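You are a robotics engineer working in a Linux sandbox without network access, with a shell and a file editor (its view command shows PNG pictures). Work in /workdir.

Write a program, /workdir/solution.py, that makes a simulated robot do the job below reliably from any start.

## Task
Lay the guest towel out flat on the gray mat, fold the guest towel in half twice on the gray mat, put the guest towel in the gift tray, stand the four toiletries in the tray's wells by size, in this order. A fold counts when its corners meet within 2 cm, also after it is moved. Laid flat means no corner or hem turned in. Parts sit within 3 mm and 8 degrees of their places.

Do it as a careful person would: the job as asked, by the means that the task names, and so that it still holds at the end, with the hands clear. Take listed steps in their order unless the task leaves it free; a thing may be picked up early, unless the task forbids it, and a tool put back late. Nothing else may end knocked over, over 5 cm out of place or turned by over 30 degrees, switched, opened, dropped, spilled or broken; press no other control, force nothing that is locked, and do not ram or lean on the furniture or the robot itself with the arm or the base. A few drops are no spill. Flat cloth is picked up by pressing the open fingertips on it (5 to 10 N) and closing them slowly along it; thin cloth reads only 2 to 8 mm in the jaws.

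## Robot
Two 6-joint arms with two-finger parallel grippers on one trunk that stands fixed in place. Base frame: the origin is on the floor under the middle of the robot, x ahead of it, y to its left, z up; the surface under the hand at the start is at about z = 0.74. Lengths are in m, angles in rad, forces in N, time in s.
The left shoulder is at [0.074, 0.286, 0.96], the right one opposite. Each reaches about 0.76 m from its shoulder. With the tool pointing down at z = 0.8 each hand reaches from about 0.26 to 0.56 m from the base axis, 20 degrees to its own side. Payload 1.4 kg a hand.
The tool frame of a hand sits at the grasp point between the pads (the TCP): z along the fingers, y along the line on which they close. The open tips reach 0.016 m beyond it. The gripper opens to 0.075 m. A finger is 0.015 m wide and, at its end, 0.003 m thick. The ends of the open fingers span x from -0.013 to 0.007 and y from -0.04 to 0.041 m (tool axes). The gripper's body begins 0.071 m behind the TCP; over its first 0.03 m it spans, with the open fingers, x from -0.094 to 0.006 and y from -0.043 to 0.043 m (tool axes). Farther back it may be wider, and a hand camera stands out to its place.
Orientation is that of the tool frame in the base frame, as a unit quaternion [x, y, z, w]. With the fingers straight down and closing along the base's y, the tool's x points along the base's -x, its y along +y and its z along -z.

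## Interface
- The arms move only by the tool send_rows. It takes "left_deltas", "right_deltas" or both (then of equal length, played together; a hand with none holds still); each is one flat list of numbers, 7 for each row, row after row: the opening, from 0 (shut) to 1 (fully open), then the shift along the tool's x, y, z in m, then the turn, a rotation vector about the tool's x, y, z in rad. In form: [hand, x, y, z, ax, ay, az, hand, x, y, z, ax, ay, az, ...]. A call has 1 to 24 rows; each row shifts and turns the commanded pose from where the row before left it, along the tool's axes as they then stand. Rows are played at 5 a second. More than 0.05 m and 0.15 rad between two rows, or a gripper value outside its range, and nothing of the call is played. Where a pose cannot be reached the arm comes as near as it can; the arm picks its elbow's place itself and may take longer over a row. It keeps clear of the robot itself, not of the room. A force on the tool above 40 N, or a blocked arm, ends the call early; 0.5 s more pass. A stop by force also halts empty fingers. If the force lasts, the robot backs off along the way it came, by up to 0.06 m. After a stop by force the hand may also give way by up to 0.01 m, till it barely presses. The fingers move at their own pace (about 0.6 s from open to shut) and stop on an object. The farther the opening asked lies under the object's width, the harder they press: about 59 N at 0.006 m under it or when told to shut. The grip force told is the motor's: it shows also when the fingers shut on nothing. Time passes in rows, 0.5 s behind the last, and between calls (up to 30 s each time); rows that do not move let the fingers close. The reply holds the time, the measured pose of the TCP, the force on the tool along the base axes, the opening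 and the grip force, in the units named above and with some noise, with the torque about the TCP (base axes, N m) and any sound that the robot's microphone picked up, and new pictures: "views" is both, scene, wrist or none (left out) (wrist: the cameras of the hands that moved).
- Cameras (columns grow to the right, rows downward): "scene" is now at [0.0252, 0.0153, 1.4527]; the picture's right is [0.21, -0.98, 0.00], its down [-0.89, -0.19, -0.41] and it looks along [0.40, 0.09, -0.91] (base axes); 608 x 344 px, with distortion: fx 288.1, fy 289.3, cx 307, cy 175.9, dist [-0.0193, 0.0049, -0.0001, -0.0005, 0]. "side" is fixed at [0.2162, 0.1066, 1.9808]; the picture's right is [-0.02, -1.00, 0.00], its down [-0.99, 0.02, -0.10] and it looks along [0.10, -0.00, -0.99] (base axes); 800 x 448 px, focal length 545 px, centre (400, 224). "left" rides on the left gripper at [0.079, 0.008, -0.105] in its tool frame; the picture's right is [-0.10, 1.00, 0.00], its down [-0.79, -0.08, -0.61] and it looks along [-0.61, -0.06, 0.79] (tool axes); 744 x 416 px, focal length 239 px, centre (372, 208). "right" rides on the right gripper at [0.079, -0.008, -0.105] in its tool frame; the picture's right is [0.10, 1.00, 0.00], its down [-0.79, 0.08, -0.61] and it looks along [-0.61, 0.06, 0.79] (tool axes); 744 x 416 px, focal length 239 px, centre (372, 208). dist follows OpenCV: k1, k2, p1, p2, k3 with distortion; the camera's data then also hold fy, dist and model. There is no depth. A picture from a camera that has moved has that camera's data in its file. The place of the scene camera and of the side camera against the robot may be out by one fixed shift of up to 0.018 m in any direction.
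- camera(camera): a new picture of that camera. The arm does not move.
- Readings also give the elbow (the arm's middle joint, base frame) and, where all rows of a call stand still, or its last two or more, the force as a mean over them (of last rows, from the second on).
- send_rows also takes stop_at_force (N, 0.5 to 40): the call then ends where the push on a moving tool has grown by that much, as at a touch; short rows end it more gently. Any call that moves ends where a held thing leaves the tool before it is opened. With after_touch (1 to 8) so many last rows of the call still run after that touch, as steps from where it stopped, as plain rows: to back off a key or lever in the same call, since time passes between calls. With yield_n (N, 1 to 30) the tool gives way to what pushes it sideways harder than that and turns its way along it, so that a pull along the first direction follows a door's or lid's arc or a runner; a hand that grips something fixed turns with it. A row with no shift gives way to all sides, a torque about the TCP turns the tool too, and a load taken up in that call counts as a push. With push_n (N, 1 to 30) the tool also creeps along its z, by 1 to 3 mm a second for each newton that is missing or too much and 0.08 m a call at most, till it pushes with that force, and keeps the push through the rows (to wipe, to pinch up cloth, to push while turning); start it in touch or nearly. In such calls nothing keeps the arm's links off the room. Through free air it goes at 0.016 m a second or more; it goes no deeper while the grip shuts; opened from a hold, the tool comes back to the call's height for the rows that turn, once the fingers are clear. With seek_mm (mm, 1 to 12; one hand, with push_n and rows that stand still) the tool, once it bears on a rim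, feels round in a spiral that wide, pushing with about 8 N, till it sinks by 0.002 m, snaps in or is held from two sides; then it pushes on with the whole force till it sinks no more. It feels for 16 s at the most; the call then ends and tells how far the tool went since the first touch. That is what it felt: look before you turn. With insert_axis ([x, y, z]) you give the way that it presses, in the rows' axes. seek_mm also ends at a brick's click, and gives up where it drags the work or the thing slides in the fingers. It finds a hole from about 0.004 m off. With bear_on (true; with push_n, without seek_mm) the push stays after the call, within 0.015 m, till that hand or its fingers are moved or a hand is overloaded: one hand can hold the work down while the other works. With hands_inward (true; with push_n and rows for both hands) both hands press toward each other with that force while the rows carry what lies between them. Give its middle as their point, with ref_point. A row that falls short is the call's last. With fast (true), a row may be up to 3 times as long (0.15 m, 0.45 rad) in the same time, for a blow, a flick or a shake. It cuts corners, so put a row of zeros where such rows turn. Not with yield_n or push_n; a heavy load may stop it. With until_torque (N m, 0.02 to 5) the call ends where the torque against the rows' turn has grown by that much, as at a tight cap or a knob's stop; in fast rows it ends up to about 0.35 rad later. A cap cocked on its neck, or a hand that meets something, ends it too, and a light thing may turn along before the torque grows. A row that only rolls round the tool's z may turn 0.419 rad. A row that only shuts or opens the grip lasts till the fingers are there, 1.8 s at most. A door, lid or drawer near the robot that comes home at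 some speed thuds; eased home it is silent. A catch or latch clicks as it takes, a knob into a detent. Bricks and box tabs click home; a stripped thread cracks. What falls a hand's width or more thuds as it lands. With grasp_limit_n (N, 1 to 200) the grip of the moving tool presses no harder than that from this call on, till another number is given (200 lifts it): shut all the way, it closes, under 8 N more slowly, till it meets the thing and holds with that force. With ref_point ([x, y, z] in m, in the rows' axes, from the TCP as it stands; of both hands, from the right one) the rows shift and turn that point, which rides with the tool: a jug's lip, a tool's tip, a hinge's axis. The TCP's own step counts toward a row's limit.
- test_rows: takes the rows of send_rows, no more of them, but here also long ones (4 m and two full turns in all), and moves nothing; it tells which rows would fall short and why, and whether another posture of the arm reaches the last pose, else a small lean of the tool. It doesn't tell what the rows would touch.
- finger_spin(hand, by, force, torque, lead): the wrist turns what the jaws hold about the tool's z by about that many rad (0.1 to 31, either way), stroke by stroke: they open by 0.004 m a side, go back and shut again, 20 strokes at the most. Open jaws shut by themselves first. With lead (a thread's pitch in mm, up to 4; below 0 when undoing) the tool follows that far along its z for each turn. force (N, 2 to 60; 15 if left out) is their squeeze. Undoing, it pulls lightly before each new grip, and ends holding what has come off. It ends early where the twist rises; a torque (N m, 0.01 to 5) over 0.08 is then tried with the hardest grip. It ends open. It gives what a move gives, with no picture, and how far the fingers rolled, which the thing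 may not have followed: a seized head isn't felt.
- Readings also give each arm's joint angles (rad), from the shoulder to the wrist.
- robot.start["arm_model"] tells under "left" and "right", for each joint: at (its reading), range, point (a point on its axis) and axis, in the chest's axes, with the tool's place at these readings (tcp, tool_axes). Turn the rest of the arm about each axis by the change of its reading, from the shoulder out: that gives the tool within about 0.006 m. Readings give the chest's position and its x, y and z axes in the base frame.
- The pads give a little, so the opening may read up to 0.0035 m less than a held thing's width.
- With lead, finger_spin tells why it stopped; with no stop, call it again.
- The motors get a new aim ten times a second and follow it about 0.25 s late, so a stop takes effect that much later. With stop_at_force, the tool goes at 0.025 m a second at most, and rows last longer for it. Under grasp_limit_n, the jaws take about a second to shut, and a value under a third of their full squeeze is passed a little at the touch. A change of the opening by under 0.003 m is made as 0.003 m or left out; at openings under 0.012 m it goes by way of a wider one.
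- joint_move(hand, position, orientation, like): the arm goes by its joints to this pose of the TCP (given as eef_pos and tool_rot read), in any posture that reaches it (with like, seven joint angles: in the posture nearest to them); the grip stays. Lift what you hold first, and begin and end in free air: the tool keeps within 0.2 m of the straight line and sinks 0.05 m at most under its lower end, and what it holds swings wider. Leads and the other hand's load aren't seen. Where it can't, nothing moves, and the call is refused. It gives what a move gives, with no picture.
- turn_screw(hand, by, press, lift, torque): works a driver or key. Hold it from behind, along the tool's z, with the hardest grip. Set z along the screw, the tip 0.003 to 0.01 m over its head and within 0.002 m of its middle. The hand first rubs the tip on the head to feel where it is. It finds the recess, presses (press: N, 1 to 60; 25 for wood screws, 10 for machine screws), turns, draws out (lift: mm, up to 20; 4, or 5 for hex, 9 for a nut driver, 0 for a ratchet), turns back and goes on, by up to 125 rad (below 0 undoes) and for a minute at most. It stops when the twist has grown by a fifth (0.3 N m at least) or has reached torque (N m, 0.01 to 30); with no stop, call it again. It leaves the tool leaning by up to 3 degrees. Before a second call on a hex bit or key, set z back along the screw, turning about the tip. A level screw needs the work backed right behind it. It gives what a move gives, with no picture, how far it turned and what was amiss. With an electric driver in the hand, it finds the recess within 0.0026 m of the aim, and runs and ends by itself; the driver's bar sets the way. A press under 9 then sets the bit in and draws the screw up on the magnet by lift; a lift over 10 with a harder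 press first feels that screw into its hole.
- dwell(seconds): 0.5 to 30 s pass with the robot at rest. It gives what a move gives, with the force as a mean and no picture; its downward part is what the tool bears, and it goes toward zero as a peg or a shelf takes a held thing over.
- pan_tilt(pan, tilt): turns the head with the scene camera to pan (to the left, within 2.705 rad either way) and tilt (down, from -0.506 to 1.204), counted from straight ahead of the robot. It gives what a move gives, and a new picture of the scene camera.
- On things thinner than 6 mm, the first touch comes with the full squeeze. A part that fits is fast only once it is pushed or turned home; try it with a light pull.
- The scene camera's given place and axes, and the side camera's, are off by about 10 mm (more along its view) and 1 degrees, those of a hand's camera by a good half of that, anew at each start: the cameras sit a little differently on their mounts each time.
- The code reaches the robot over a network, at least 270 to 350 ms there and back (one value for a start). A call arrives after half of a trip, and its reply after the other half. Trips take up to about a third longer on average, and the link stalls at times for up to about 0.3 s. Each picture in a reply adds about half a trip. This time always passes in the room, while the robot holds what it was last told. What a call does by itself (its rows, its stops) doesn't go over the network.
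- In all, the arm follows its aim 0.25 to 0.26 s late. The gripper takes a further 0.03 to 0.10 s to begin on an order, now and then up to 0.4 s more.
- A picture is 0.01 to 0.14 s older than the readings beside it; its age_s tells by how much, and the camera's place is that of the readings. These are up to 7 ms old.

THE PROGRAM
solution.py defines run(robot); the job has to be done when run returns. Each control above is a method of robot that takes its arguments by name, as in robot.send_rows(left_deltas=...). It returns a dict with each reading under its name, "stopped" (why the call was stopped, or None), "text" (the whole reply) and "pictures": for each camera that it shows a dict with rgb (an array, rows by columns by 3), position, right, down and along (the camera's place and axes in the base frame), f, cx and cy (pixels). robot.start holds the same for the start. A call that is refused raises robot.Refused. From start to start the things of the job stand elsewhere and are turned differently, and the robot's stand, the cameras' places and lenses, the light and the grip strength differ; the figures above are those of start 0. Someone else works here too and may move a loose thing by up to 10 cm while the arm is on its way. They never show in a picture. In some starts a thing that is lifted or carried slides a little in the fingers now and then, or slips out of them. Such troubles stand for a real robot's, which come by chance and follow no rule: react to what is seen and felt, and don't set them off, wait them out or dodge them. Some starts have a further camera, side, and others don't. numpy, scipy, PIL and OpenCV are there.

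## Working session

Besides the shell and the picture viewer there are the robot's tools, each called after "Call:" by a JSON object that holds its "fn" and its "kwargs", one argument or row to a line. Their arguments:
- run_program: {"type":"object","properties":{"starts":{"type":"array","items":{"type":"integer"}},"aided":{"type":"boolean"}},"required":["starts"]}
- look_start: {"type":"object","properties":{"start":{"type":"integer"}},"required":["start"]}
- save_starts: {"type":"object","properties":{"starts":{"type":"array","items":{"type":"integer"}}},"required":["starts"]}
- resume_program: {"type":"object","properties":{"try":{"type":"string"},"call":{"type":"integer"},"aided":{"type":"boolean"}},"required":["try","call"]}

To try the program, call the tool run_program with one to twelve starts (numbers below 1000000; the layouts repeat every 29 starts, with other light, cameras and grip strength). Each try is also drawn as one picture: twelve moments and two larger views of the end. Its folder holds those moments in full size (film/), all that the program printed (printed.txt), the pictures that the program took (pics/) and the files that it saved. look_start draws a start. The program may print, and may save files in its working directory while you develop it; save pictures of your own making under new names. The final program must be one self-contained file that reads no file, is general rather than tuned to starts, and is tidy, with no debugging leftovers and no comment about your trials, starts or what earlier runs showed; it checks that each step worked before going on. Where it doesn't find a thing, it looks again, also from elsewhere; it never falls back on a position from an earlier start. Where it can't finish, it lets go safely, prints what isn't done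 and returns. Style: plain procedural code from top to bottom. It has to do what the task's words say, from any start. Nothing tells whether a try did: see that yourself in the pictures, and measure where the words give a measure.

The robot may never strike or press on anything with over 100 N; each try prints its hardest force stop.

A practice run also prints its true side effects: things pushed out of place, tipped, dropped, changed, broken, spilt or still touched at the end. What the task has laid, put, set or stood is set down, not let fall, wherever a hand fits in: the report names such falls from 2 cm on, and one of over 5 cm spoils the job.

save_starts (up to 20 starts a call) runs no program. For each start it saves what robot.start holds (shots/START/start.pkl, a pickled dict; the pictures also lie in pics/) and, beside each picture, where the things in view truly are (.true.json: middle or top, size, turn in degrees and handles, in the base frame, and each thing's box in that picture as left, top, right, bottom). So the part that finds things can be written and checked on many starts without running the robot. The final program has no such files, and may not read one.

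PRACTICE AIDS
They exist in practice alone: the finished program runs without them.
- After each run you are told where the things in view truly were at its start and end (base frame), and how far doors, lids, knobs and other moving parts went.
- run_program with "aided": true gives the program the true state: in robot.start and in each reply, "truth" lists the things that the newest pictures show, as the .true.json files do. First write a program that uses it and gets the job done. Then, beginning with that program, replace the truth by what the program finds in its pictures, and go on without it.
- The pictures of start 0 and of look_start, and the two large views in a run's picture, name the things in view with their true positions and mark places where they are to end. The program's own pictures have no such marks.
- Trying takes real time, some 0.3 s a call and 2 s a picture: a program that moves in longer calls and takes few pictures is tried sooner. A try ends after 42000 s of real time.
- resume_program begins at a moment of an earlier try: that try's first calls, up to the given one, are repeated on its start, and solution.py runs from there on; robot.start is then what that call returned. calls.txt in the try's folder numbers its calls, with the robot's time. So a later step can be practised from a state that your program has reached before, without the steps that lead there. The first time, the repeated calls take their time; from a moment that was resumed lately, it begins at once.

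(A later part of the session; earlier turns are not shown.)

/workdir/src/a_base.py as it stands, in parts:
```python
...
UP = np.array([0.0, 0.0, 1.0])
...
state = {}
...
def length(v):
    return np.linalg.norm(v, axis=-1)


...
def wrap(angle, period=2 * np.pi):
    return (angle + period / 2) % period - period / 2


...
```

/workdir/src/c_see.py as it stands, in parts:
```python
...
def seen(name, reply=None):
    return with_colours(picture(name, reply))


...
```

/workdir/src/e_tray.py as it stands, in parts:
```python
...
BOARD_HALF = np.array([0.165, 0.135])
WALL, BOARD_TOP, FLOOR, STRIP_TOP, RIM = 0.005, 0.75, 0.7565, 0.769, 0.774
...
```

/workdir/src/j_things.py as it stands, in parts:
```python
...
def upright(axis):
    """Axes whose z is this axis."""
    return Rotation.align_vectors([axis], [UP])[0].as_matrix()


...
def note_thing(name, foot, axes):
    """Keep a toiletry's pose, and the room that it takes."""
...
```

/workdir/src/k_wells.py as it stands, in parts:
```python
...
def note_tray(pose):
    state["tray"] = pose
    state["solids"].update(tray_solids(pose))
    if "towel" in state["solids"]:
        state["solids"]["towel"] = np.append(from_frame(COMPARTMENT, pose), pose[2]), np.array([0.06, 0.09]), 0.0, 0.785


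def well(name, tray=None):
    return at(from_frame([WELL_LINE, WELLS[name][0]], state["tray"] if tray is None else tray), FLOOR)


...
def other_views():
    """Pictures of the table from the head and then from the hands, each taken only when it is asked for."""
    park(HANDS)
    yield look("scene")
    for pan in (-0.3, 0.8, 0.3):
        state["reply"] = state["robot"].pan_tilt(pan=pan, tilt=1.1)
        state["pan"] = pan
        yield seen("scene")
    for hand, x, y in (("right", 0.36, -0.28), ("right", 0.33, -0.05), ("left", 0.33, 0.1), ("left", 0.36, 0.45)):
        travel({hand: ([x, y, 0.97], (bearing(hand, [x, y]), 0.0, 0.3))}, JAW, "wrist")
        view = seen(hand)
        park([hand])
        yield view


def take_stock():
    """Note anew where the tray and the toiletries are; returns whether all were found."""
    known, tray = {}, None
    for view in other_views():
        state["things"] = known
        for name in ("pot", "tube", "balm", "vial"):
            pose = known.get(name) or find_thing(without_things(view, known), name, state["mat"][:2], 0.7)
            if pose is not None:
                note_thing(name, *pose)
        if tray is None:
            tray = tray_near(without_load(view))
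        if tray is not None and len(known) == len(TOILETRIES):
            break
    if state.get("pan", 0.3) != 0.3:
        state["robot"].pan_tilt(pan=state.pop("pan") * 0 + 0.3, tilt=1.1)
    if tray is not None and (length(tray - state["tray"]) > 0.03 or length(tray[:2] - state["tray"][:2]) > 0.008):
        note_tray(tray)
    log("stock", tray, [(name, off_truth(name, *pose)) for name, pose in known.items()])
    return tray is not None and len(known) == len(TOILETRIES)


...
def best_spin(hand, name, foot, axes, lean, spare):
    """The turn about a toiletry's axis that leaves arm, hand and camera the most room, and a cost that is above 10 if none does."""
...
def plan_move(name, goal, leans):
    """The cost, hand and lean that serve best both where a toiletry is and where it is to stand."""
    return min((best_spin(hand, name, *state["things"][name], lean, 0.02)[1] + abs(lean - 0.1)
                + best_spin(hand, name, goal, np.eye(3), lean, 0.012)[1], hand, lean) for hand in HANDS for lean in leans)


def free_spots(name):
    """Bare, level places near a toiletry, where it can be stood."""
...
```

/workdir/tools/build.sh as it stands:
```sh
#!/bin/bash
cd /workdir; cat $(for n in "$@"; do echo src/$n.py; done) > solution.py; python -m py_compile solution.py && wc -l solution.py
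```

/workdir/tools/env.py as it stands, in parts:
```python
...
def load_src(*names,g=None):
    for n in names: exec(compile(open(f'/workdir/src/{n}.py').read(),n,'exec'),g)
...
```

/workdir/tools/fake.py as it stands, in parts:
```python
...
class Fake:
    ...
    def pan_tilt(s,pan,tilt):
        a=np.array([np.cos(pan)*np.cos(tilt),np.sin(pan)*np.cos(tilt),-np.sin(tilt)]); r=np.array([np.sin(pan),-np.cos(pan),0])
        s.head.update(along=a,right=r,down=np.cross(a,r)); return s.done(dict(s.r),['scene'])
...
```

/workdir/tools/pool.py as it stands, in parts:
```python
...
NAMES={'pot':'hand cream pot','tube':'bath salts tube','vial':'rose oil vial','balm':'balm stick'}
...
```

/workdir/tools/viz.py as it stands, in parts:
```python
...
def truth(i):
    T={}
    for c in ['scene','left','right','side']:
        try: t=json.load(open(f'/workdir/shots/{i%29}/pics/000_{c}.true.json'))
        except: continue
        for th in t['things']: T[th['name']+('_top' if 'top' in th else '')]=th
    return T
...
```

```bash
cd /workdir; python - <<'E'
s=open('src/k_wells.py').read()
s=s.replace('''    for pan in (-0.3, 0.8, 0.3):
        state["reply"] = state["robot"].pan_tilt(pan=pan, tilt=1.1)
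        state["pan"] = pan
        yield seen("scene")
''','''    for pan in (-0.3, 0.8):
        view = seen("scene", state["robot"].pan_tilt(pan=pan, tilt=1.1))
        state["robot"].pan_tilt(pan=0.3, tilt=1.1)
        yield view
''')
s=s.replace('''    if state.get("pan", 0.3) != 0.3:
        state["robot"].pan_tilt(pan=state.pop("pan") * 0 + 0.3, tilt=1.1)
''','')
open('src/k_wells.py','w').write(s)
E
cat > tmp/t5.py <<'E'
import sys,time; sys.path.insert(0,'/workdir/tools')
from pool import *
g={}; load_src('a_base','b_move','c_see','d_survey','e_tray','f_hand','g_towel','j_things','k_wells',g=g); globals().update({k:v for k,v in g.items() if not k.startswith('__')})
for n in range(int(sys.argv[1]),int(sys.argv[2])):
    T=viz.truth(n); state.clear(); state.update(solids={'towel':None},things={},mat=np.array([*T['gray mat_top']['top'][:2],np.radians(T['gray mat_top']['yaw']+90)]))
    t=T['gift tray']; note_tray(np.array([*t['centre'][:2],np.radians(t['yaw'])])); b=T['black prep board']
    state['solids']['board']=(np.array([*b['centre'][:2],np.radians(b['yaw']+90)]),BOARD_HALF,0,BOARD_TOP)
    for k,nm in NAMES.items():
        t=T[nm]; a=np.array([0,-np.sin(np.radians(t['tilt'])),np.cos(np.radians(t['tilt']))]); note_thing(k,t['centre']-a*TOILETRIES[k][4]/2,upright(a))
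    s=f'{n:2d}'; t0=time.time()
    for k in TOILETRIES:
        if state['things'][k][1][2,2]<0.5:
            (c,h,l),spot=min([(plan_move(k,sp,(-0.9, -0.8, -0.7, 0.9, 1.0, 1.1)),sp) for sp in free_spots(k)],key=lambda p:p[0][0]+2*length(p[1]-state['things'][k][0])); s+=f' | UP {c:.1f} {h[0]} {l:.1f} {spot.round(2)}'; note_thing(k,spot,np.eye(3))
        c,h,l=plan_move(k,well(k),np.arange(-8,10)*0.1); sp=best_spin(h,k,*state['things'][k],l,0.02),best_spin(h,k,well(k),np.eye(3),l,0.012)
        s+=f' | {k} {h[0]} {l:+.1f} {wrap(sp[0][0]):+.1f}:{sp[0][1]:.1f} {wrap(sp[1][0]):+.1f}:{sp[1][1]:.1f}'; note_thing(k,well(k),np.eye(3))
    print(s,'%.0fs'%(time.time()-t0))
E
(python tmp/t5.py 0 15 > tmp/o1.txt 2>&1 & python tmp/t5.py 15 29 > tmp/o2.txt 2>&1; wait); cat tmp/o1.txt tmp/o2.txt; cat tools/pool.py | head -40; cat tools/fake.py | head -80
```

```text
 0 | pot r +0.1 +1.0:0.1 +0.3:0.1 | tube r +0.1 +1.0:0.0 +0.3:0.0 | vial r +0.1 +1.3:0.1 +0.5:0.1 | balm r +0.1 +0.8:0.0 +0.0:0.1 1s
 1 | pot r +0.2 +0.0:0.0 +0.5:0.3 | tube r +0.1 +1.0:0.0 +0.5:0.0 | vial r +0.2 +1.6:0.1 +0.5:0.1 | balm r +0.1 +0.8:0.0 +0.0:0.2 1s
 2 | pot r +0.3 +0.8:0.0 +0.3:0.3 | tube r +0.1 +1.0:0.1 +0.5:0.0 | vial r +0.2 +0.5:0.0 +0.5:0.2 | balm r +0.1 +0.8:0.0 +0.0:0.1 1s
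 3 | pot r +0.3 +0.8:0.0 +0.3:0.5 | tube r +0.1 +1.0:0.0 +0.5:0.0 | vial r +0.2 +1.3:0.1 -0.5:0.3 | balm r +0.1 +0.8:0.0 +0.3:0.1 1s
 4 | pot l +0.4 -1.0:0.7 -0.5:0.4 | tube r +0.4 +1.6:0.0 +0.5:0.4 | vial r +0.5 +1.6:0.3 +1.0:1.2 | balm r +0.3 +1.6:0.1 +0.0:0.8 1s
 5 | pot r +0.4 +1.0:0.0 +0.5:0.4 | tube r +0.1 +1.0:0.2 +0.5:0.0 | vial r +0.2 +1.0:0.0 +0.5:0.2 | balm r +0.1 +0.8:0.0 +0.0:0.1 1s
 6 | pot r +0.4 +1.0:0.0 +0.3:0.8 | tube r +0.1 +0.8:0.1 +0.3:0.1 | vial r +0.3 +0.3:0.0 +0.5:0.3 | balm r +0.1 +0.5:0.0 +0.0:0.1 1s
 7 | pot r +0.1 +1.0:0.1 +0.3:0.1 | tube r +0.1 +1.0:0.0 +0.3:0.0 | vial r +0.1 +1.3:0.1 +0.5:0.1 | balm r +0.1 +0.8:0.0 +0.0:0.1 1s
 8 | pot r +0.1 +1.0:0.0 -0.5:0.5 | tube r +0.1 +1.0:0.1 +0.5:0.0 | vial r +0.1 +1.3:0.0 +0.5:0.2 | balm r +0.1 +1.0:0.0 +0.0:0.1 2s
 9 | pot r +0.1 +1.0:0.1 +0.3:0.1 | tube r +0.1 +1.0:0.0 +0.3:0.0 | vial r +0.1 +1.0:0.1 +0.5:0.1 | balm r +0.1 +0.5:0.0 +0.0:0.1 2s
10 | pot r +0.1 +1.0:0.0 +0.8:0.1 | tube l +0.4 -1.0:0.4 -0.5:0.0 | vial l +0.2 -1.0:0.2 -1.0:0.1 | balm l +0.1 -0.8:0.0 +0.8:0.1 2s
11 | pot r +0.5 -0.8:0.2 +0.3:0.6 | tube r +0.2 +0.8:0.2 +0.3:0.1 | vial r +0.3 +0.5:0.0 +0.5:0.3 | balm r +0.1 +0.5:0.0 +0.0:0.1 2s
12 | pot r -0.3 +0.0:0.1 -1.3:0.5 | tube r -0.1 +0.5:0.2 -0.3:0.1 | vial r -0.1 -0.5:0.1 +1.8:0.8 | balm r +0.1 +0.5:0.0 +0.3:0.1 1s
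13 | pot r +0.1 +1.0:0.0 +0.3:0.2 | tube r +0.1 +1.0:0.0 +0.5:0.0 | UP 2.0 r 1.0 [0.4  0.13 0.74] | vial r +0.4 +0.8:0.8 +0.5:0.2 | balm r +0.1 +0.8:0.0 +0.0:0.1 2s
14 | pot r +0.3 +0.8:0.0 +0.5:0.6 | tube r +0.1 +1.0:0.2 +0.5:0.0 | vial r +0.2 +0.5:0.0 +0.5:0.2 | balm r +0.1 +0.8:0.0 +0.0:0.1 1s
15 | pot r +0.6 +1.0:0.2 +0.5:0.8 | tube l +0.4 -0.5:0.0 -0.8:0.4 | vial r +0.4 +1.0:0.0 +0.5:0.6 | balm r +0.1 +0.8:0.0 +0.0:0.2 1s
16 | pot r +0.1 +1.0:0.0 +0.8:0.0 | tube r +0.1 +0.8:0.0 +0.5:0.1 | vial r +0.1 +0.0:0.0 -1.0:0.3 | balm r +0.1 +0.0:0.0 +1.0:0.2 1s
17 | pot r +0.4 +1.0:0.0 +0.3:0.6 | tube r +0.1 +0.8:0.1 +0.3:0.1 | vial r +0.2 +0.5:0.0 +0.5:0.3 | balm r +0.1 +0.5:0.0 +0.0:0.1 1s
18 | pot r +0.1 +1.0:0.0 +0.8:0.2 | tube l +0.1 -0.8:0.0 -0.5:0.1 | vial r +0.3 +1.0:0.1 +1.0:0.4 | balm l +0.2 -1.0:0.4 +1.0:0.2 1s
19 | pot r +0.4 +1.0:0.4 +0.3:0.8 | tube r +0.1 +1.0:0.2 +0.5:0.1 | vial r +0.3 +0.5:0.0 +0.5:0.3 | balm r +0.1 +0.8:0.0 +0.3:0.1 1s
20 | pot r +0.4 +1.0:0.0 +0.3:0.8 | tube r +0.1 +0.8:0.1 +0.3:0.1 | UP 1.7 r 1.0 [0.34 0.11 0.74] | vial r +0.3 +1.0:0.3 +0.5:0.3 | balm r +0.1 +0.5:0.0 +0.0:0.1 2s
21 | pot r +0.5 +0.3:0.0 +0.5:0.9 | tube r +0.2 +0.8:0.1 +0.5:0.3 | vial r +0.4 +0.8:0.0 +0.3:0.5 | balm r +0.1 +0.5:0.0 +0.0:0.3 1s
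22 | pot r +0.5 +1.3:0.2 +0.3:0.9 | tube r +0.1 +0.8:0.0 +0.3:0.2 | vial r +0.3 +1.0:0.1 +0.5:0.5 | balm r +0.1 +0.3:0.0 +0.0:0.1 1s
23 | pot r +0.1 +1.0:0.0 +0.3:0.2 | tube r +0.1 +1.0:0.0 +0.5:0.0 | vial r +0.1 +1.3:0.1 +0.5:0.1 | balm r +0.1 +0.8:0.0 +0.0:0.1 1s
24 | pot r +0.4 +1.0:0.1 +0.5:0.6 | tube l +0.2 -0.5:0.0 -0.8:0.3 | vial r +0.3 +1.0:0.0 +0.5:0.3 | balm r +0.1 +0.8:0.0 +0.0:0.2 1s
25 | pot r +0.1 +1.0:0.0 +1.0:0.1 | tube l +0.1 -1.0:0.0 -0.8:0.0 | UP 2.1 r -0.8 [ 0.34 -0.15  0.75] | vial r +0.2 +0.5:0.0 -0.5:0.2 | UP 1.6 r -0.9 [ 0.28 -0.15  0.75] | balm r +0.2 +0.5:0.0 +1.3:0.3 3s
26 | pot r +0.3 +0.8:0.0 +0.3:0.3 | tube r +0.1 +1.0:0.1 +0.5:0.0 | vial r +0.2 +1.0:0.0 +0.5:0.1 | balm r +0.1 +0.8:0.0 +0.0:0.1 1s
27 | pot r +0.4 +1.0:0.0 +0.5:0.4 | tube r +0.1 +1.0:0.2 +0.5:0.0 | vial r +0.2 +1.0:0.0 +0.5:0.2 | balm r +0.1 +0.8:0.0 +0.0:0.1 1s
28 | pot r +0.1 -0.3:0.1 +0.5:0.0 | tube l +0.1 -1.0:0.0 -0.5:0.0 | vial r +0.1 +0.3:0.0 +1.0:0.4 | balm l +0.3 -1.3:0.4 -1.3:0.3 1s
# calibrated survey views of earlier runs
import sys; sys.path.insert(0,'/workdir/tools')
from env import *
NAMES={'pot':'hand cream pot','tube':'bath salts tube','vial':'rose oil vial','balm':'balm stick'}
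def runs_of(*ns): return [os.path.basename(d) for n in ns for d in sorted(glob.glob(f'/workdir/runs/{n}_start*'),key=lambda s:int(s.split('start')[-1]))]
def set_state(g,e,robot=None):
    st=g['state']; st.clear(); st.update({k:v for k,v in e['st'].items() if v is not None}); st.setdefault('solids',{})
def survey_views(g,run):
    tr=trace(run); k=next(i for i,e in enumerate(tr) if e['st'].get('cast'))
    set_state(g,tr[k]); T=viz.truth(int(run.split('start')[-1])); views=[]
    for e in tr[2:k]:
        r=full_reply(run,e)
        for c in r['pictures']: views.append({**g['seen'](c,r),'file':r['pictures'][c]['file']})
    return views,T
# offline smoke test: flat-shaded pictures, perfect arms, towel follows a script
import sys,pickle,numpy as np,os,json,importlib.util,cv2,copy,time
sys.path.insert(0,'/workdir/tools')
import viz
from scipy.spatial.transform import Rotation as Rot
class Fake:
    class Refused(Exception): pass
    def __init__(s,n,mod):
        s.start=pickle.load(open(f'/workdir/shots/{n%29}/start.pkl','rb')); s.m=mod; s.T=viz.truth(n)
        s.start['truth']=list(s.T.values()); s.r=dict(s.start); s.k=0; s.mount={}; s.releases=0; s.held=False; s.shut=False
        for h in('left','right'):
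            p,R=s.pose(s.start,h); q=s.start['pictures'][h]; s.mount[h]=R.T@(np.array(q['position'])-p),R.T@np.column_stack([q['right'],q['down'],q['along']])
        s.head=dict(s.start['pictures']['scene']); s.mat=np.array(s.T['gray mat_top']['top'][:2])
    def pose(s,r,h): return np.array(r[h+'_eef_pos']),Rot.from_quat(r[h+'_tool_rot']).as_matrix()
    def towel(s):
        k=s.releases-1; m=s.m; f=lambda P:m.from_frame(np.array(P),m.state['place'])
        if k<0:
            e=pickle.load(open('/workdir/tmp/rims.pkl','rb'))[0]; o=s.mat-[0.371,0.19]; return e[4][:,:2]+o,e[2][::3]+o
        if k==0: P=f([[0.06,0.15],[0.06,-0.18],[0.3,-0.06],[0.31,0.15]]); return P[[3,0,1,2]],P
        if k==1 and s.held and s.r['left_eef_pos'][2]>0.79 and s.r['right_eef_pos'][2]>0.79 and s.r['left_grip_width']<0.01 and s.r['right_grip_width']<0.01: P=f([[0.02,0.188],[0.02,-0.188],[0.155,-0.188],[0.155,0.188]])
        elif k==1: P=f([[0,0.188],[0,-0.188],[0.258,-0.188],[0.258,0.188]])
        elif k==2: P=f([[0.02,0.188],[0.02,-0.188],[0.15,-0.188],[0.15,0.188]])
        else: P=f([[0.025,0.188],[0.025,0.005],[0.155,0.005],[0.155,0.188]])
        return P,P
    def render(s,name,r):
        q=dict(s.head if name=='scene' else s.start['pictures'][name])
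        if name!='scene':
            p,R=s.pose(r,name); cp,cR=s.mount[name]; A=R@cR; q.update(position=p+R@cp,right=A[:,0],down=A[:,1],along=A[:,2])
        q={k:(np.array(v) if isinstance(v,list) else v) for k,v in q.items()}
        if q.get('dist') is None: q.pop('dist',None)
        im=np.zeros_like(q['rgb']); im[:]=(200,155,105)
        def poly(P,col):
            P=np.concatenate([np.linspace(a,b,20) for a,b in zip(P,np.roll(P,-1,0))]); uv=viz.proj(q,P)-0.5; uv=np.clip(uv[np.isfinite(uv).all(1)],-9000,9000)
            if len(uv)>2: cv2.fillPoly(im,[np.round(uv*16).astype(np.int32)],col,cv2.LINE_AA,4)
        poly(viz.rect(s.mat,[0.4,0.9],0,0.7413)[::30],(150,150,150))
        b=s.T['black prep board']; poly(viz.rect(b['centre'],b['size'],b['yaw'],0.75)[::30],(70,70,72))
        b=s.T['gift tray']; poly(viz.rect(b['centre'],b['size'],b['yaw'],0.774)[::30],(105,80,70))
        P=s.towel()[1]; poly(np.c_[P,np.full(len(P),0.745)],(160,135,200))
        if name!='scene':
            for side in(1,-1):
                uv=viz.proj(q,p+s.m.finger_points(r[name+'_grip_width']+0.002,side)@R.T)-0.5; cv2.fillConvexPoly(im,cv2.convexHull(np.round(uv).astype(np.int32)),(35,35,35))
        q['rgb']=im; return q
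    def done(s,r,cams):
        r['pictures']={c:s.render(c,r) for c in cams}; t=copy.deepcopy(s.start['truth'])
        for x in t:
            if x['name']=='guest towel': x['own_corners']=np.c_[s.towel()[0],np.full(4,0.743)].tolist(); x['lies_open']=1.0 if s.releases==2 else 0.4
        r['truth']=t; s.r=r; return r
    def pan_tilt(s,pan,tilt):
        a=np.array([np.cos(pan)*np.cos(tilt),np.sin(pan)*np.cos(tilt),-np.sin(tilt)]); r=np.array([np.sin(pan),-np.cos(pan),0])
        s.head.update(along=a,right=r,down=np.cross(a,r)); return s.done(dict(s.r),['scene'])
    def camera(s,camera): return s.done(dict(s.r),[camera])
    def send_rows(s,**k):
        r=dict(s.r); lim=3 if k.get('fast') else 1; s.k+=1; hs=[h for h in('left','right') if h+'_deltas' in k]; r['stopped']=None; r['text']=''
        for h in hs:
            p,R=s.pose(r,h)
            rows=np.array(k[h+'_deltas']).reshape(-1,7); assert 1<=len(rows)<=24
            bad=9;room=9
            for row in rows:
                assert np.linalg.norm(row[1:4])<=0.05*lim+1e-9 and np.linalg.norm(row[4:])<=0.15*lim+1e-9
                p=p+R@row[1:4];R=R@Rot.from_rotvec(row[4:]).as_matrix()
                bad=min(bad,s.m.reach_margin(h,p,R)); room=min(room,s.m.clearance(p+s.m.hand_points(h,row[0]*0.075)@R.T).min())
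            if bad<0 or room<0: print('  call',s.k,h,'margin',round(float(bad),3),'room',round(float(room),3),p.round(3),s.m.joint_angles(h,p,R)[0].round(1))
            if 'push_n' in k: p=p+R[:,2]*(0.7445-p[2]-0.016*R[2,2])/R[2,2]; s.held=True
            r[h+'_eef_pos']=p.tolist();r[h+'_tool_rot']=Rot.from_matrix(R).as_quat().tolist();r[h+'_grip_width']=max(0.005,row[0]*0.075)
        if s.held and 'push_n' not in k and row[0]>0.1 and all(r[h+'_grip_width']>0.01 for h in('left','right')) and s.shut: s.held=False; s.releases+=1
        s.shut=any(r[h+'_grip_width']<0.01 for h in('left','right'))
        r['time_s']+=len(rows)*0.2+0.9
        return s.done(r,{'wrist':hs,'scene':['scene'],'both':hs+['scene']}.get(k.get('views'),[]))
for n in map(int,sys.argv[1:]):
    d=f'/workdir/tmp/fake_start{n}'; os.system(f'rm -rf {d}; mkdir -p {d}/pics'); os.chdir(d); t0=time.time()
    sp=importlib.util.spec_from_file_location('sol','/workdir/solution.py');m=importlib.util.module_from_spec(sp);sp.loader.exec_module(m)
    f=Fake(n,m); m.run(f); print(n,'ok sim',round(f.r['time_s']),'calls',f.k,'real',round(time.time()-t0)); sys.stdout.flush(); os.system('grep -E "${PAT:-MISS}" log.txt | grep -v TOWEL')
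```

```bash
cd /workdir; tools/build.sh a_base b_move c_see d_survey e_tray f_hand g_towel j_things k_wells dev x8; python -m pyflakes solution.py 2>/dev/null | head; python - <<'E'
import ast,builtins
src=open('/workdir/solution.py').read(); t=ast.parse(src)
defined=set(dir(builtins))
for n in ast.walk(t):
    if isinstance(n,(ast.FunctionDef,ast.ClassDef)): defined.add(n.name)
    if isinstance(n,ast.Name) and isinstance(n.ctx,ast.Store): defined.add(n.id)
    if isinstance(n,ast.arg): defined.add(n.arg)
    if isinstance(n,(ast.Import,ast.ImportFrom)):
        for a in n.names: defined.add((a.asname or a.name).split('.')[0])
print({n.id for n in ast.walk(t) if isinstance(n,ast.Name) and isinstance(n.ctx,ast.Load)}-defined)
E
```

```text
1499 solution.py
set()
```

Call:
{"fn": "run_program", "kwargs": {
  "starts": [30,79,13,49,54,4,126,70,73,57,47,83],
  "aided": true
}}

```text
start 30: the program ran to its end; ended at 189 s after 58 calls; force stops 0; side effects: none; picture: runs/022_start30/film.png
truly, at the start (base frame, m): guest towel middle [0.393, 0.382, 0.761], its own corners [[0.353, 0.488, 0.743], [0.325, 0.331, 0.743], [0.294, 0.279, 0.743], [0.407, 0.476, 0.787]], 31% lying open; gray mat top [0.371, 0.19, 0.74], turned -90.0 degrees; gift tray top [0.401, 0.048, 0.755], turned -90.0 degrees; gift tray middle [0.401, 0.012, 0.762], turned -90.0 degrees; hand cream pot middle [0.331, -0.257, 0.771], turned 178.0 degrees; rose oil vial middle [0.25, -0.209, 0.785], turned -108.0 degrees; bath salts tube middle [0.233, -0.012, 0.779], turned -90.0 degrees; balm stick middle [0.233, -0.16, 0.783], turned -90.0 degrees; black prep board middle [0.361, -0.11, 0.745], turned -90.0 degrees
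truly, at the end (base frame, m): guest towel middle [0.393, 0.382, 0.761], its own corners [[0.353, 0.488, 0.743], [0.325, 0.331, 0.743], [0.294, 0.279, 0.743], [0.407, 0.476, 0.787]], 31% lying open; gray mat top [0.371, 0.19, 0.74], turned -90.0 degrees; gift tray top [0.401, 0.048, 0.755], turned -90.0 degrees; gift tray middle [0.401, 0.012, 0.762], turned -90.0 degrees; hand cream pot middle [0.484, -0.074, 0.779], turned -152.0 degrees; rose oil vial middle [0.42, -0.075, 0.79], turned -167.0 degrees; bath salts tube middle [0.362, -0.074, 0.784], turned -119.0 degrees; balm stick middle [0.309, -0.074, 0.788], turned -120.0 degrees; black prep board middle [0.361, -0.11, 0.745], turned -90.0 degrees

start 79: the program ran to its end; ended at 204 s after 65 calls; force stops 0; side effects: none; picture: runs/022_start79/film.png
truly, at the start (base frame, m): guest towel middle [0.493, 0.432, 0.761], its own corners [[0.453, 0.538, 0.743], [0.425, 0.382, 0.743], [0.394, 0.329, 0.743], [0.507, 0.526, 0.787]], 31% lying open; gray mat top [0.471, 0.24, 0.74], turned -90.0 degrees; gift tray top [0.525, 0.072, 0.755], turned -103.0 degrees; gift tray middle [0.517, 0.037, 0.762], turned -103.0 degrees; hand cream pot middle [0.408, -0.212, 0.77], turned 109.0 degrees; rose oil vial middle [0.333, -0.168, 0.785], turned -90.0 degrees; bath salts tube middle [0.333, 0.038, 0.779], turned -90.0 degrees; balm stick middle [0.333, -0.11, 0.783], turned -90.0 degrees; black prep board middle [0.461, -0.06, 0.745], turned -90.0 degrees
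truly, at the end (base frame, m): guest towel middle [0.493, 0.432, 0.761], its own corners [[0.453, 0.538, 0.743], [0.425, 0.382, 0.743], [0.394, 0.329, 0.743], [0.507, 0.526, 0.787]], 31% lying open; gray mat top [0.471, 0.24, 0.74], turned -90.0 degrees; gift tray top [0.526, 0.073, 0.755], turned -103.0 degrees; gift tray middle [0.517, 0.038, 0.762], turned -103.0 degrees; hand cream pot middle [0.577, -0.065, 0.779], turned 124.0 degrees; rose oil vial middle [0.517, -0.051, 0.79], turned -119.0 degrees; bath salts tube middle [0.46, -0.037, 0.784], turned -110.0 degrees; balm stick middle [0.409, -0.024, 0.788], turned -120.0 degrees

start 13: the program ran to its end; ended at 519 s after 170 calls; force stops 0; side effects: none; picture: runs/022_start13/film.png
truly, at the start (base frame, m): guest towel middle [0.393, 0.432, 0.761], its own corners [[0.353, 0.538, 0.743], [0.325, 0.381, 0.743], [0.294, 0.329, 0.743], [0.407, 0.526, 0.787]], 31% lying open; gray mat top [0.371, 0.24, 0.74], turned -90.0 degrees; gift tray top [0.401, -0.024, 0.755], turned -90.0 degrees; gift tray middle [0.401, -0.06, 0.762], turned -90.0 degrees; hand cream pot middle [0.233, -0.042, 0.774], turned -90.0 degrees; rose oil vial middle [0.241, -0.23, 0.754], turned -1.0 degrees; bath salts tube middle [0.233, 0.038, 0.779], turned -90.0 degrees; balm stick middle [0.243, -0.102, 0.783], turned 125.0 degrees; black prep board middle [0.361, -0.06, 0.745], turned -90.0 degrees
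truly, at the end (base frame, m): guest towel middle [0.393, 0.432, 0.761], its own corners [[0.353, 0.538, 0.743], [0.325, 0.381, 0.743], [0.294, 0.329, 0.743], [0.407, 0.526, 0.787]], 31% lying open; gray mat top [0.371, 0.24, 0.74], turned -90.0 degrees; gift tray top [0.405, -0.022, 0.755], turned -91.0 degrees; gift tray middle [0.405, -0.058, 0.762], turned -91.0 degrees; hand cream pot middle [0.487, -0.144, 0.779], turned -135.0 degrees; rose oil vial middle [0.267, 0.136, 0.755], turned -34.0 degrees; bath salts tube middle [0.365, -0.144, 0.784], turned -120.0 degrees; balm stick middle [0.312, -0.144, 0.788], turned -40.0 degrees

start 49: the program ran to its end; ended at 233 s after 74 calls; force stops 0; side effects: none; picture: runs/022_start49/film.png
truly, at the start (base frame, m): guest towel middle [0.493, 0.432, 0.761], its own corners [[0.453, 0.538, 0.743], [0.425, 0.381, 0.743], [0.394, 0.329, 0.743], [0.507, 0.526, 0.787]], 31% lying open; gray mat top [0.471, 0.24, 0.74], turned -90.0 degrees; gift tray top [0.501, -0.024, 0.755], turned -90.0 degrees; gift tray middle [0.501, -0.06, 0.762], turned -90.0 degrees; hand cream pot middle [0.333, -0.042, 0.774], turned -90.0 degrees; rose oil vial middle [0.332, -0.244, 0.754], turned -1.0 degrees; bath salts tube middle [0.333, 0.038, 0.779], turned -90.0 degrees; balm stick middle [0.333, -0.11, 0.783], turned -90.0 degrees; black prep board middle [0.461, -0.06, 0.745], turned -90.0 degrees
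truly, at the end (base frame, m): guest towel middle [0.493, 0.432, 0.761], its own corners [[0.453, 0.538, 0.743], [0.425, 0.381, 0.743], [0.394, 0.329, 0.743], [0.507, 0.526, 0.787]], 31% lying open; gray mat top [0.471, 0.24, 0.74], turned -90.0 degrees; gift tray top [0.501, -0.024, 0.755], turned -90.0 degrees; gift tray middle [0.501, -0.06, 0.762], turned -90.0 degrees; hand cream pot middle [0.583, -0.146, 0.779], turned -134.0 degrees; rose oil vial middle [0.52, -0.145, 0.79], turned 56.0 degrees; bath salts tube middle [0.464, -0.145, 0.784], turned -120.0 degrees; balm stick middle [0.409, -0.146, 0.788], turned -120.0 degrees

start 54: the program ran to its end; ended at 588 s after 209 calls; force stops 0; side effects: none; picture: runs/022_start54/film.png
truly, at the start (base frame, m): guest towel middle [0.393, 0.432, 0.761], its own corners [[0.353, 0.538, 0.743], [0.325, 0.381, 0.743], [0.294, 0.329, 0.743], [0.407, 0.526, 0.787]], 31% lying open; gray mat top [0.371, 0.24, 0.74], turned -90.0 degrees; gift tray top [0.487, 0.047, 0.755], turned -155.0 degrees; gift tray middle [0.454, 0.032, 0.762], turned -155.0 degrees; hand cream pot middle [0.233, -0.042, 0.774], turned -90.0 degrees; rose oil vial middle [0.335, -0.23, 0.755], turned 2.0 degrees; bath salts tube middle [0.233, 0.038, 0.779], turned -90.0 degrees; balm stick middle [0.289, -0.234, 0.751], turned -1.0 degrees; black prep board middle [0.361, -0.06, 0.745], turned -90.0 degrees
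truly, at the end (base frame, m): guest towel middle [0.393, 0.432, 0.761], its own corners [[0.353, 0.538, 0.743], [0.325, 0.381, 0.743], [0.294, 0.329, 0.743], [0.407, 0.526, 0.787]], 31% lying open; gray mat top [0.371, 0.24, 0.74], turned -90.0 degrees; gift tray top [0.487, 0.047, 0.755], turned -155.0 degrees; gift tray middle [0.454, 0.032, 0.762], turned -155.0 degrees; hand cream pot middle [0.264, -0.09, 0.774], turned -102.0 degrees; rose oil vial middle [0.335, -0.23, 0.755], turned 2.0 degrees; bath salts tube middle [0.359, 0.031, 0.784], turned -76.0 degrees; balm stick middle [0.289, -0.234, 0.751], turned -1.0 degrees

start 4: the program ran to its end; ended at 214 s after 65 calls; force stops 0; side effects: none; picture: runs/022_start4/film.png
truly, at the start (base frame, m): guest towel middle [0.393, 0.432, 0.761], its own corners [[0.353, 0.538, 0.743], [0.325, 0.381, 0.743], [0.294, 0.329, 0.743], [0.407, 0.526, 0.787]], 31% lying open; gray mat top [0.371, 0.24, 0.74], turned -90.0 degrees; gift tray top [0.389, -0.006, 0.755], turned 2.0 degrees; gift tray middle [0.425, -0.005, 0.762], turned 2.0 degrees; hand cream pot middle [0.328, -0.175, 0.774], turned -95.0 degrees; rose oil vial middle [0.232, -0.191, 0.785], turned -138.0 degrees; bath salts tube middle [0.233, 0.038, 0.779], turned -90.0 degrees; balm stick middle [0.233, -0.11, 0.783], turned -90.0 degrees; black prep board middle [0.361, -0.06, 0.745], turned -90.0 degrees
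truly, at the end (base frame, m): guest towel middle [0.393, 0.432, 0.761], its own corners [[0.353, 0.538, 0.743], [0.325, 0.381, 0.743], [0.294, 0.329, 0.743], [0.407, 0.526, 0.787]], 31% lying open; gray mat top [0.371, 0.24, 0.74], turned -90.0 degrees; gift tray top [0.39, -0.006, 0.755], turned 2.0 degrees; gift tray middle [0.426, -0.005, 0.762], turned 2.0 degrees; hand cream pot middle [0.508, 0.08, 0.779], turned -65.0 degrees; rose oil vial middle [0.51, 0.018, 0.79], turned 148.0 degrees; bath salts tube middle [0.512, -0.04, 0.784], turned -150.0 degrees; balm stick middle [0.515, -0.093, 0.788], turned -178.0 degrees

start 126: the program ran to its end; ended at 222 s after 68 calls; force stops 0; side effects: none; picture: runs/022_start126/film.png
truly, at the start (base frame, m): guest towel middle [0.393, 0.432, 0.761], its own corners [[0.353, 0.538, 0.743], [0.325, 0.382, 0.743], [0.294, 0.329, 0.743], [0.407, 0.526, 0.787]], 31% lying open; gray mat top [0.371, 0.24, 0.74], turned -90.0 degrees; gift tray top [0.505, 0.07, 0.755], turned 178.0 degrees; gift tray middle [0.469, 0.071, 0.762], turned 178.0 degrees; hand cream pot middle [0.255, 0.001, 0.774], turned -89.0 degrees; rose oil vial middle [0.258, -0.125, 0.785], turned -89.0 degrees; bath salts tube middle [0.358, -0.121, 0.779], turned 92.0 degrees; balm stick middle [0.284, 0.064, 0.783], turned 167.0 degrees; black prep board middle [0.383, -0.014, 0.745], turned -89.0 degrees
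truly, at the end (base frame, m): guest towel middle [0.393, 0.432, 0.761], its own corners [[0.353, 0.538, 0.743], [0.325, 0.382, 0.743], [0.294, 0.329, 0.743], [0.407, 0.526, 0.787]], 31% lying open; gray mat top [0.371, 0.24, 0.74], turned -90.0 degrees; gift tray top [0.505, 0.07, 0.755], turned 178.0 degrees; gift tray middle [0.47, 0.071, 0.762], turned 178.0 degrees; hand cream pot middle [0.379, -0.008, 0.779], turned -102.0 degrees; rose oil vial middle [0.382, 0.055, 0.79], turned -88.0 degrees; bath salts tube middle [0.384, 0.112, 0.784], turned 106.0 degrees; balm stick middle [0.387, 0.166, 0.788], turned -103.0 degrees

start 70: the program ran to its end; ended at 170 s after 50 calls; force stops 0; side effects: none; picture: runs/022_start70/film.png
truly, at the start (base frame, m): guest towel middle [0.343, 0.382, 0.761], its own corners [[0.303, 0.488, 0.743], [0.275, 0.331, 0.743], [0.244, 0.279, 0.743], [0.357, 0.476, 0.787]], 31% lying open; gray mat top [0.321, 0.19, 0.74], turned -90.0 degrees; gift tray top [0.396, 0.039, 0.755], turned -83.0 degrees; gift tray middle [0.401, 0.004, 0.762], turned -83.0 degrees; hand cream pot middle [0.21, -0.057, 0.774], turned -90.0 degrees; rose oil vial middle [0.211, -0.183, 0.785], turned -90.0 degrees; bath salts tube middle [0.21, 0.023, 0.779], turned -90.0 degrees; balm stick middle [0.29, -0.203, 0.783], turned -176.0 degrees; black prep board middle [0.339, -0.074, 0.745], turned -90.0 degrees
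truly, at the end (base frame, m): guest towel middle [0.343, 0.382, 0.761], its own corners [[0.303, 0.488, 0.743], [0.275, 0.331, 0.743], [0.244, 0.279, 0.743], [0.357, 0.476, 0.787]], 31% lying open; gray mat top [0.321, 0.19, 0.74], turned -90.0 degrees; gift tray top [0.397, 0.039, 0.755], turned -82.0 degrees; gift tray middle [0.402, 0.004, 0.762], turned -82.0 degrees; hand cream pot middle [0.495, -0.07, 0.779], turned -134.0 degrees; rose oil vial middle [0.434, -0.079, 0.79], turned -16.0 degrees; bath salts tube middle [0.376, -0.086, 0.784], turned 45.0 degrees; balm stick middle [0.322, -0.093, 0.788], turned 170.0 degrees

start 73: the program ran to its end; ended at 454 s after 162 calls; force stops 0; side effects: none; picture: runs/022_start73/film.png
truly, at the start (base frame, m): guest towel middle [0.493, 0.532, 0.761], its own corners [[0.453, 0.638, 0.743], [0.425, 0.482, 0.743], [0.394, 0.429, 0.743], [0.507, 0.626, 0.787]], 31% lying open; gray mat top [0.471, 0.34, 0.74], turned -90.0 degrees; gift tray top [0.501, 0.076, 0.755], turned -90.0 degrees; gift tray middle [0.501, 0.04, 0.762], turned -90.0 degrees; hand cream pot middle [0.333, 0.058, 0.774], turned -90.0 degrees; rose oil vial middle [0.333, -0.068, 0.785], turned -90.0 degrees; bath salts tube middle [0.333, 0.138, 0.779], turned -90.0 degrees; balm stick middle [0.335, -0.02, 0.783], turned 11.0 degrees; black prep board middle [0.461, 0.04, 0.745], turned -90.0 degrees
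truly, at the end (base frame, m): guest towel middle [0.493, 0.532, 0.761], its own corners [[0.453, 0.638, 0.743], [0.425, 0.482, 0.743], [0.394, 0.429, 0.743], [0.507, 0.626, 0.787]], 31% lying open; gray mat top [0.471, 0.34, 0.74], turned -90.0 degrees; gift tray top [0.502, 0.076, 0.755], turned -90.0 degrees; gift tray middle [0.502, 0.04, 0.762], turned -90.0 degrees; hand cream pot middle [0.584, -0.047, 0.779], turned -119.0 degrees; rose oil vial middle [0.421, 0.206, 0.755], turned -75.0 degrees; bath salts tube middle [0.463, -0.046, 0.784], turned -104.0 degrees; balm stick middle [0.409, -0.047, 0.788], turned -48.0 degrees

start 57: the program ran to its end; ended at 349 s after 111 calls; force stops 0; side effects: none; picture: runs/022_start57/film.png
truly, at the start (base frame, m): guest towel middle [0.393, 0.432, 0.761], its own corners [[0.353, 0.538, 0.743], [0.325, 0.381, 0.743], [0.294, 0.329, 0.743], [0.407, 0.526, 0.787]], 31% lying open; gray mat top [0.371, 0.24, 0.74], turned -90.0 degrees; gift tray top [0.486, 0.023, 0.755], turned 168.0 degrees; gift tray middle [0.451, 0.03, 0.762], turned 168.0 degrees; hand cream pot middle [0.315, -0.155, 0.774], turned 160.0 degrees; rose oil vial middle [0.384, -0.167, 0.785], turned 0.0 degrees; bath salts tube middle [0.248, 0.047, 0.779], turned -146.0 degrees; balm stick middle [0.246, -0.167, 0.783], turned -176.0 degrees; black prep board middle [0.369, -0.043, 0.745], turned -92.0 degrees
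truly, at the end (base frame, m): guest towel middle [0.393, 0.432, 0.761], its own corners [[0.353, 0.538, 0.743], [0.325, 0.381, 0.743], [0.294, 0.329, 0.743], [0.407, 0.526, 0.787]], 31% lying open; gray mat top [0.371, 0.24, 0.74], turned -90.0 degrees; gift tray top [0.486, 0.023, 0.755], turned 168.0 degrees; gift tray middle [0.451, 0.03, 0.762], turned 168.0 degrees; hand cream pot middle [0.35, -0.033, 0.779], turned -154.0 degrees; rose oil vial middle [0.363, 0.028, 0.79], turned 88.0 degrees; bath salts tube middle [0.373, 0.084, 0.784], turned -117.0 degrees; balm stick middle [0.385, 0.136, 0.788], turned -71.0 degrees

start 47: the program ran to its end; ended at 523 s after 159 calls; force stops 0; side effects: none; picture: runs/022_start47/film.png
truly, at the start (base frame, m): guest towel middle [0.493, 0.432, 0.761], its own corners [[0.453, 0.538, 0.743], [0.425, 0.382, 0.743], [0.394, 0.329, 0.743], [0.507, 0.526, 0.787]], 31% lying open; gray mat top [0.471, 0.24, 0.74], turned -90.0 degrees; gift tray top [0.541, 0.047, 0.755], turned -173.0 degrees; gift tray middle [0.506, 0.043, 0.762], turned -173.0 degrees; hand cream pot middle [0.324, -0.039, 0.774], turned -90.0 degrees; rose oil vial middle [0.324, -0.165, 0.785], turned -90.0 degrees; bath salts tube middle [0.324, 0.041, 0.779], turned -90.0 degrees; balm stick middle [0.324, -0.107, 0.783], turned -90.0 degrees; black prep board middle [0.452, -0.057, 0.745], turned -90.0 degrees
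truly, at the end (base frame, m): guest towel middle [0.493, 0.432, 0.761], its own corners [[0.453, 0.538, 0.743], [0.425, 0.382, 0.743], [0.394, 0.329, 0.743], [0.507, 0.526, 0.787]], 31% lying open; gray mat top [0.471, 0.24, 0.74], turned -90.0 degrees; gift tray top [0.587, 0.048, 0.755], turned 179.0 degrees; gift tray middle [0.551, 0.049, 0.762], turned 179.0 degrees; hand cream pot middle [0.425, -0.145, 0.774], turned -156.0 degrees; rose oil vial middle [0.465, 0.029, 0.79], turned -88.0 degrees; bath salts tube middle [0.465, 0.088, 0.784], turned -84.0 degrees; balm stick middle [0.467, 0.141, 0.788], turned -101.0 degrees

start 83: the program ran to its end; ended at 475 s after 162 calls; force stops 0; side effects: none; picture: runs/022_start83/film.png
truly, at the start (base frame, m): guest towel middle [0.393, 0.432, 0.761], its own corners [[0.353, 0.538, 0.743], [0.325, 0.381, 0.743], [0.294, 0.329, 0.743], [0.407, 0.526, 0.787]], 31% lying open; gray mat top [0.371, 0.24, 0.74], turned -90.0 degrees; gift tray top [0.487, 0.047, 0.755], turned -155.0 degrees; gift tray middle [0.454, 0.032, 0.762], turned -155.0 degrees; hand cream pot middle [0.233, -0.042, 0.774], turned -90.0 degrees; rose oil vial middle [0.335, -0.23, 0.755], turned 2.0 degrees; bath salts tube middle [0.233, 0.038, 0.779], turned -90.0 degrees; balm stick middle [0.289, -0.234, 0.751], turned -1.0 degrees; black prep board middle [0.361, -0.06, 0.745], turned -90.0 degrees
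truly, at the end (base frame, m): guest towel middle [0.393, 0.432, 0.761], its own corners [[0.353, 0.538, 0.743], [0.325, 0.381, 0.743], [0.294, 0.329, 0.743], [0.407, 0.526, 0.787]], 31% lying open; gray mat top [0.371, 0.24, 0.74], turned -90.0 degrees; gift tray top [0.487, 0.047, 0.755], turned -155.0 degrees; gift tray middle [0.454, 0.032, 0.762], turned -155.0 degrees; hand cream pot middle [0.409, -0.077, 0.779], turned -120.0 degrees; rose oil vial middle [0.335, -0.23, 0.755], turned 2.0 degrees; bath salts tube middle [0.359, 0.032, 0.784], turned -75.0 degrees; balm stick middle [0.289, -0.234, 0.751], turned -1.0 degrees
```

```bash
cd /workdir; for n in 30 79 49 4 126 70; do echo "== $n"; grep -E 'AGAIN|END|sunk' runs/022_start$n/log.txt | cut -c1-230; done
```

```text
== 30
[62] sunk [ 0.0021  0.0001 -0.0021] [1.2, 0.8, 8.8] TRUE [1.2 0.2] z 0.755 tilt 1
[95] sunk [-0.0005 -0.0011 -0.0007] [-1.1, -0.3, 10.3] TRUE [-0.9  0.2] z 0.755 tilt 1
[134] sunk [ 0.0014  0.0015 -0.0045] [-3.6, -1.3, 10.6] TRUE [-0.9 -0.8] z 0.755 tilt 0
[168] sunk [ 0.     -0.0009 -0.0016] [-2.6, -2.4, 11.6] TRUE [-0.   0.2] z 0.755 tilt 1
[189] END [] ['TRUE [1.2 0.2] z 0.755 tilt 0', 'TRUE [-0.9  0.2] z 0.755 tilt 0', 'TRUE [-0.9 -0.8] z 0.755 tilt 0', 'TRUE [-0.   0.2] z 0.755 tilt 0']
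== 79
[54] sunk [ 0.0003  0.0017 -0.0021] [2.9, 0.2, 9.7] TRUE [-0.3 -0.6] z 0.755 tilt 0
[86] sunk [-0.002  -0.0018  0.0121] [1.0, -1.3, 9.4] TRUE [-1.5 -0.6] z 0.768 tilt 3
[99] sunk [-0.0021  0.0021 -0.0026] [-6.5, -4.4, 9.3] TRUE [-0.5  1.4] z 0.755 tilt 1
[138] sunk [0.0011 0.0015 0.0102] [-1.4, -0.9, 9.0] TRUE [-2.  -1.5] z 0.769 tilt 2
[150] sunk [ 0.0005  0.0001 -0.0039] [1.8, 0.0, 12.2] TRUE [0.  0.5] z 0.755 tilt 0
[183] sunk [-0.0001  0.001  -0.0017] [4.5, 2.4, 11.7] TRUE [0.  1.3] z 0.755 tilt 1
[204] END [] ['TRUE [-0.3 -0.6] z 0.755 tilt 0', 'TRUE [-0.5  0.4] z 0.755 tilt 0', 'TRUE [ 0.  -0.5] z 0.755 tilt 0', 'TRUE [1.  1.3] z 0.755 tilt 0']
== 49
[54] sunk [ 0.0015 -0.0016 -0.002 ] [-2.2, -0.1, 8.6] TRUE [0.2 0.2] z 0.755 tilt 0
[87] sunk [ 0.0007  0.0001 -0.0012] [-6.6, -3.3, 8.9] TRUE [1.1 1.2] z 0.755 tilt 1
[128] AGAIN vial
[178] sunk [ 0.0028  0.0007 -0.0044] [-8.9, -3.8, 10.2] TRUE [-0.9  1.2] z 0.755 tilt 0
[212] sunk [ 0.0021 -0.0003 -0.0029] [-1.3, -0.1, 9.5] TRUE [-0.  -0.8] z 0.755 tilt 1
[232] END [] ['TRUE [0.2 0.2] z 0.755 tilt 0', 'TRUE [1.1 1.2] z 0.755 tilt 0', 'TRUE [-0.9  1.2] z 0.755 tilt 0', 'TRUE [-0.   0.2] z 0.755 tilt 0']
== 4
[55] sunk [-0.0003 -0.0019 -0.0007] [-6.5, 3.3, 8.3] TRUE [-1.3  0.2] z 0.755 tilt 0
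[107] sunk [-0.0011  0.0015 -0.0028] [1.5, -1.2, 11.1] TRUE [-0.5  1.1] z 0.755 tilt 1
[149] sunk [ 0.0002  0.0026 -0.0041] [-1.2, -1.7, 10.2] TRUE [-1.5  0.1] z 0.755 tilt 0
[192] sunk [-0.0023  0.0024 -0.0033] [2.6, -0.4, 12.7] TRUE [-2.4  0.9] z 0.755 tilt 5
[214] END [] ['TRUE [-1.3  0.2] z 0.755 tilt 0', 'TRUE [-1.5  0.1] z 0.755 tilt 0', 'TRUE [-1.5  0.1] z 0.755 tilt 0', 'TRUE [-0.4  0.9] z 0.755 tilt 0']
== 126
[59] AGAIN pot
[93] sunk [-0.0005 -0.0001 -0.0011] [-3.2, -3.5, 9.0] TRUE [-1.  -0.3] z 0.755 tilt 0
[129] sunk [0.0005 0.0003 0.0103] [0.5, -1.8, 8.1] TRUE [-0.2 -1.1] z 0.766 tilt 6
[142] sunk [ 0.0002  0.0009 -0.0036] [-5.6, -7.4, 11.3] TRUE [0.8 0.9] z 0.755 tilt 2
[180] sunk [ 0.0011 -0.0012 -0.0043] [-4.2, 4.1, 9.7] TRUE [-0.2  0.9] z 0.755 tilt 1
[215] sunk [ 0.0008 -0.0001 -0.0035] [-1.2, 1.1, 11.8] TRUE [ 0.9 -1. ] z 0.755 tilt 2
[221] END [] ['TRUE [-2.  -0.3] z 0.755 tilt 0', 'TRUE [-1.2 -0.1] z 0.755 tilt 0', 'TRUE [-1.2  0.9] z 0.755 tilt 0', 'TRUE [-0.1  0. ] z 0.755 tilt 0']
== 70
[53] sunk [-0.      0.0015 -0.0041] [-5.3, -5.1, 8.5] TRUE [1.3 1.6] z 0.755 tilt 0
[89] sunk [ 0.0021 -0.0015  0.0012] [1.6, 3.5, 8.5] TRUE [-1.3  0.7] z 0.755 tilt 1
[126] sunk [ 0.0017 -0.0008 -0.0044] [-5.2, -3.4, 9.5] TRUE [-0.7 -0.4] z 0.755 tilt 0
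[162] sunk [-0.      0.0001 -0.0019] [1.5, 0.5, 12.4] TRUE [-1.9  1.2] z 0.755 tilt 1
[170] END [] ['TRUE [-0. -0.] z 0.755 tilt 0', 'TRUE [-0.3  0.7] z 0.755 tilt 0', 'TRUE [ 0.3 -0.4] z 0.755 tilt 0', 'TRUE [-0.9  1.2] z 0.755 tilt 0']
```

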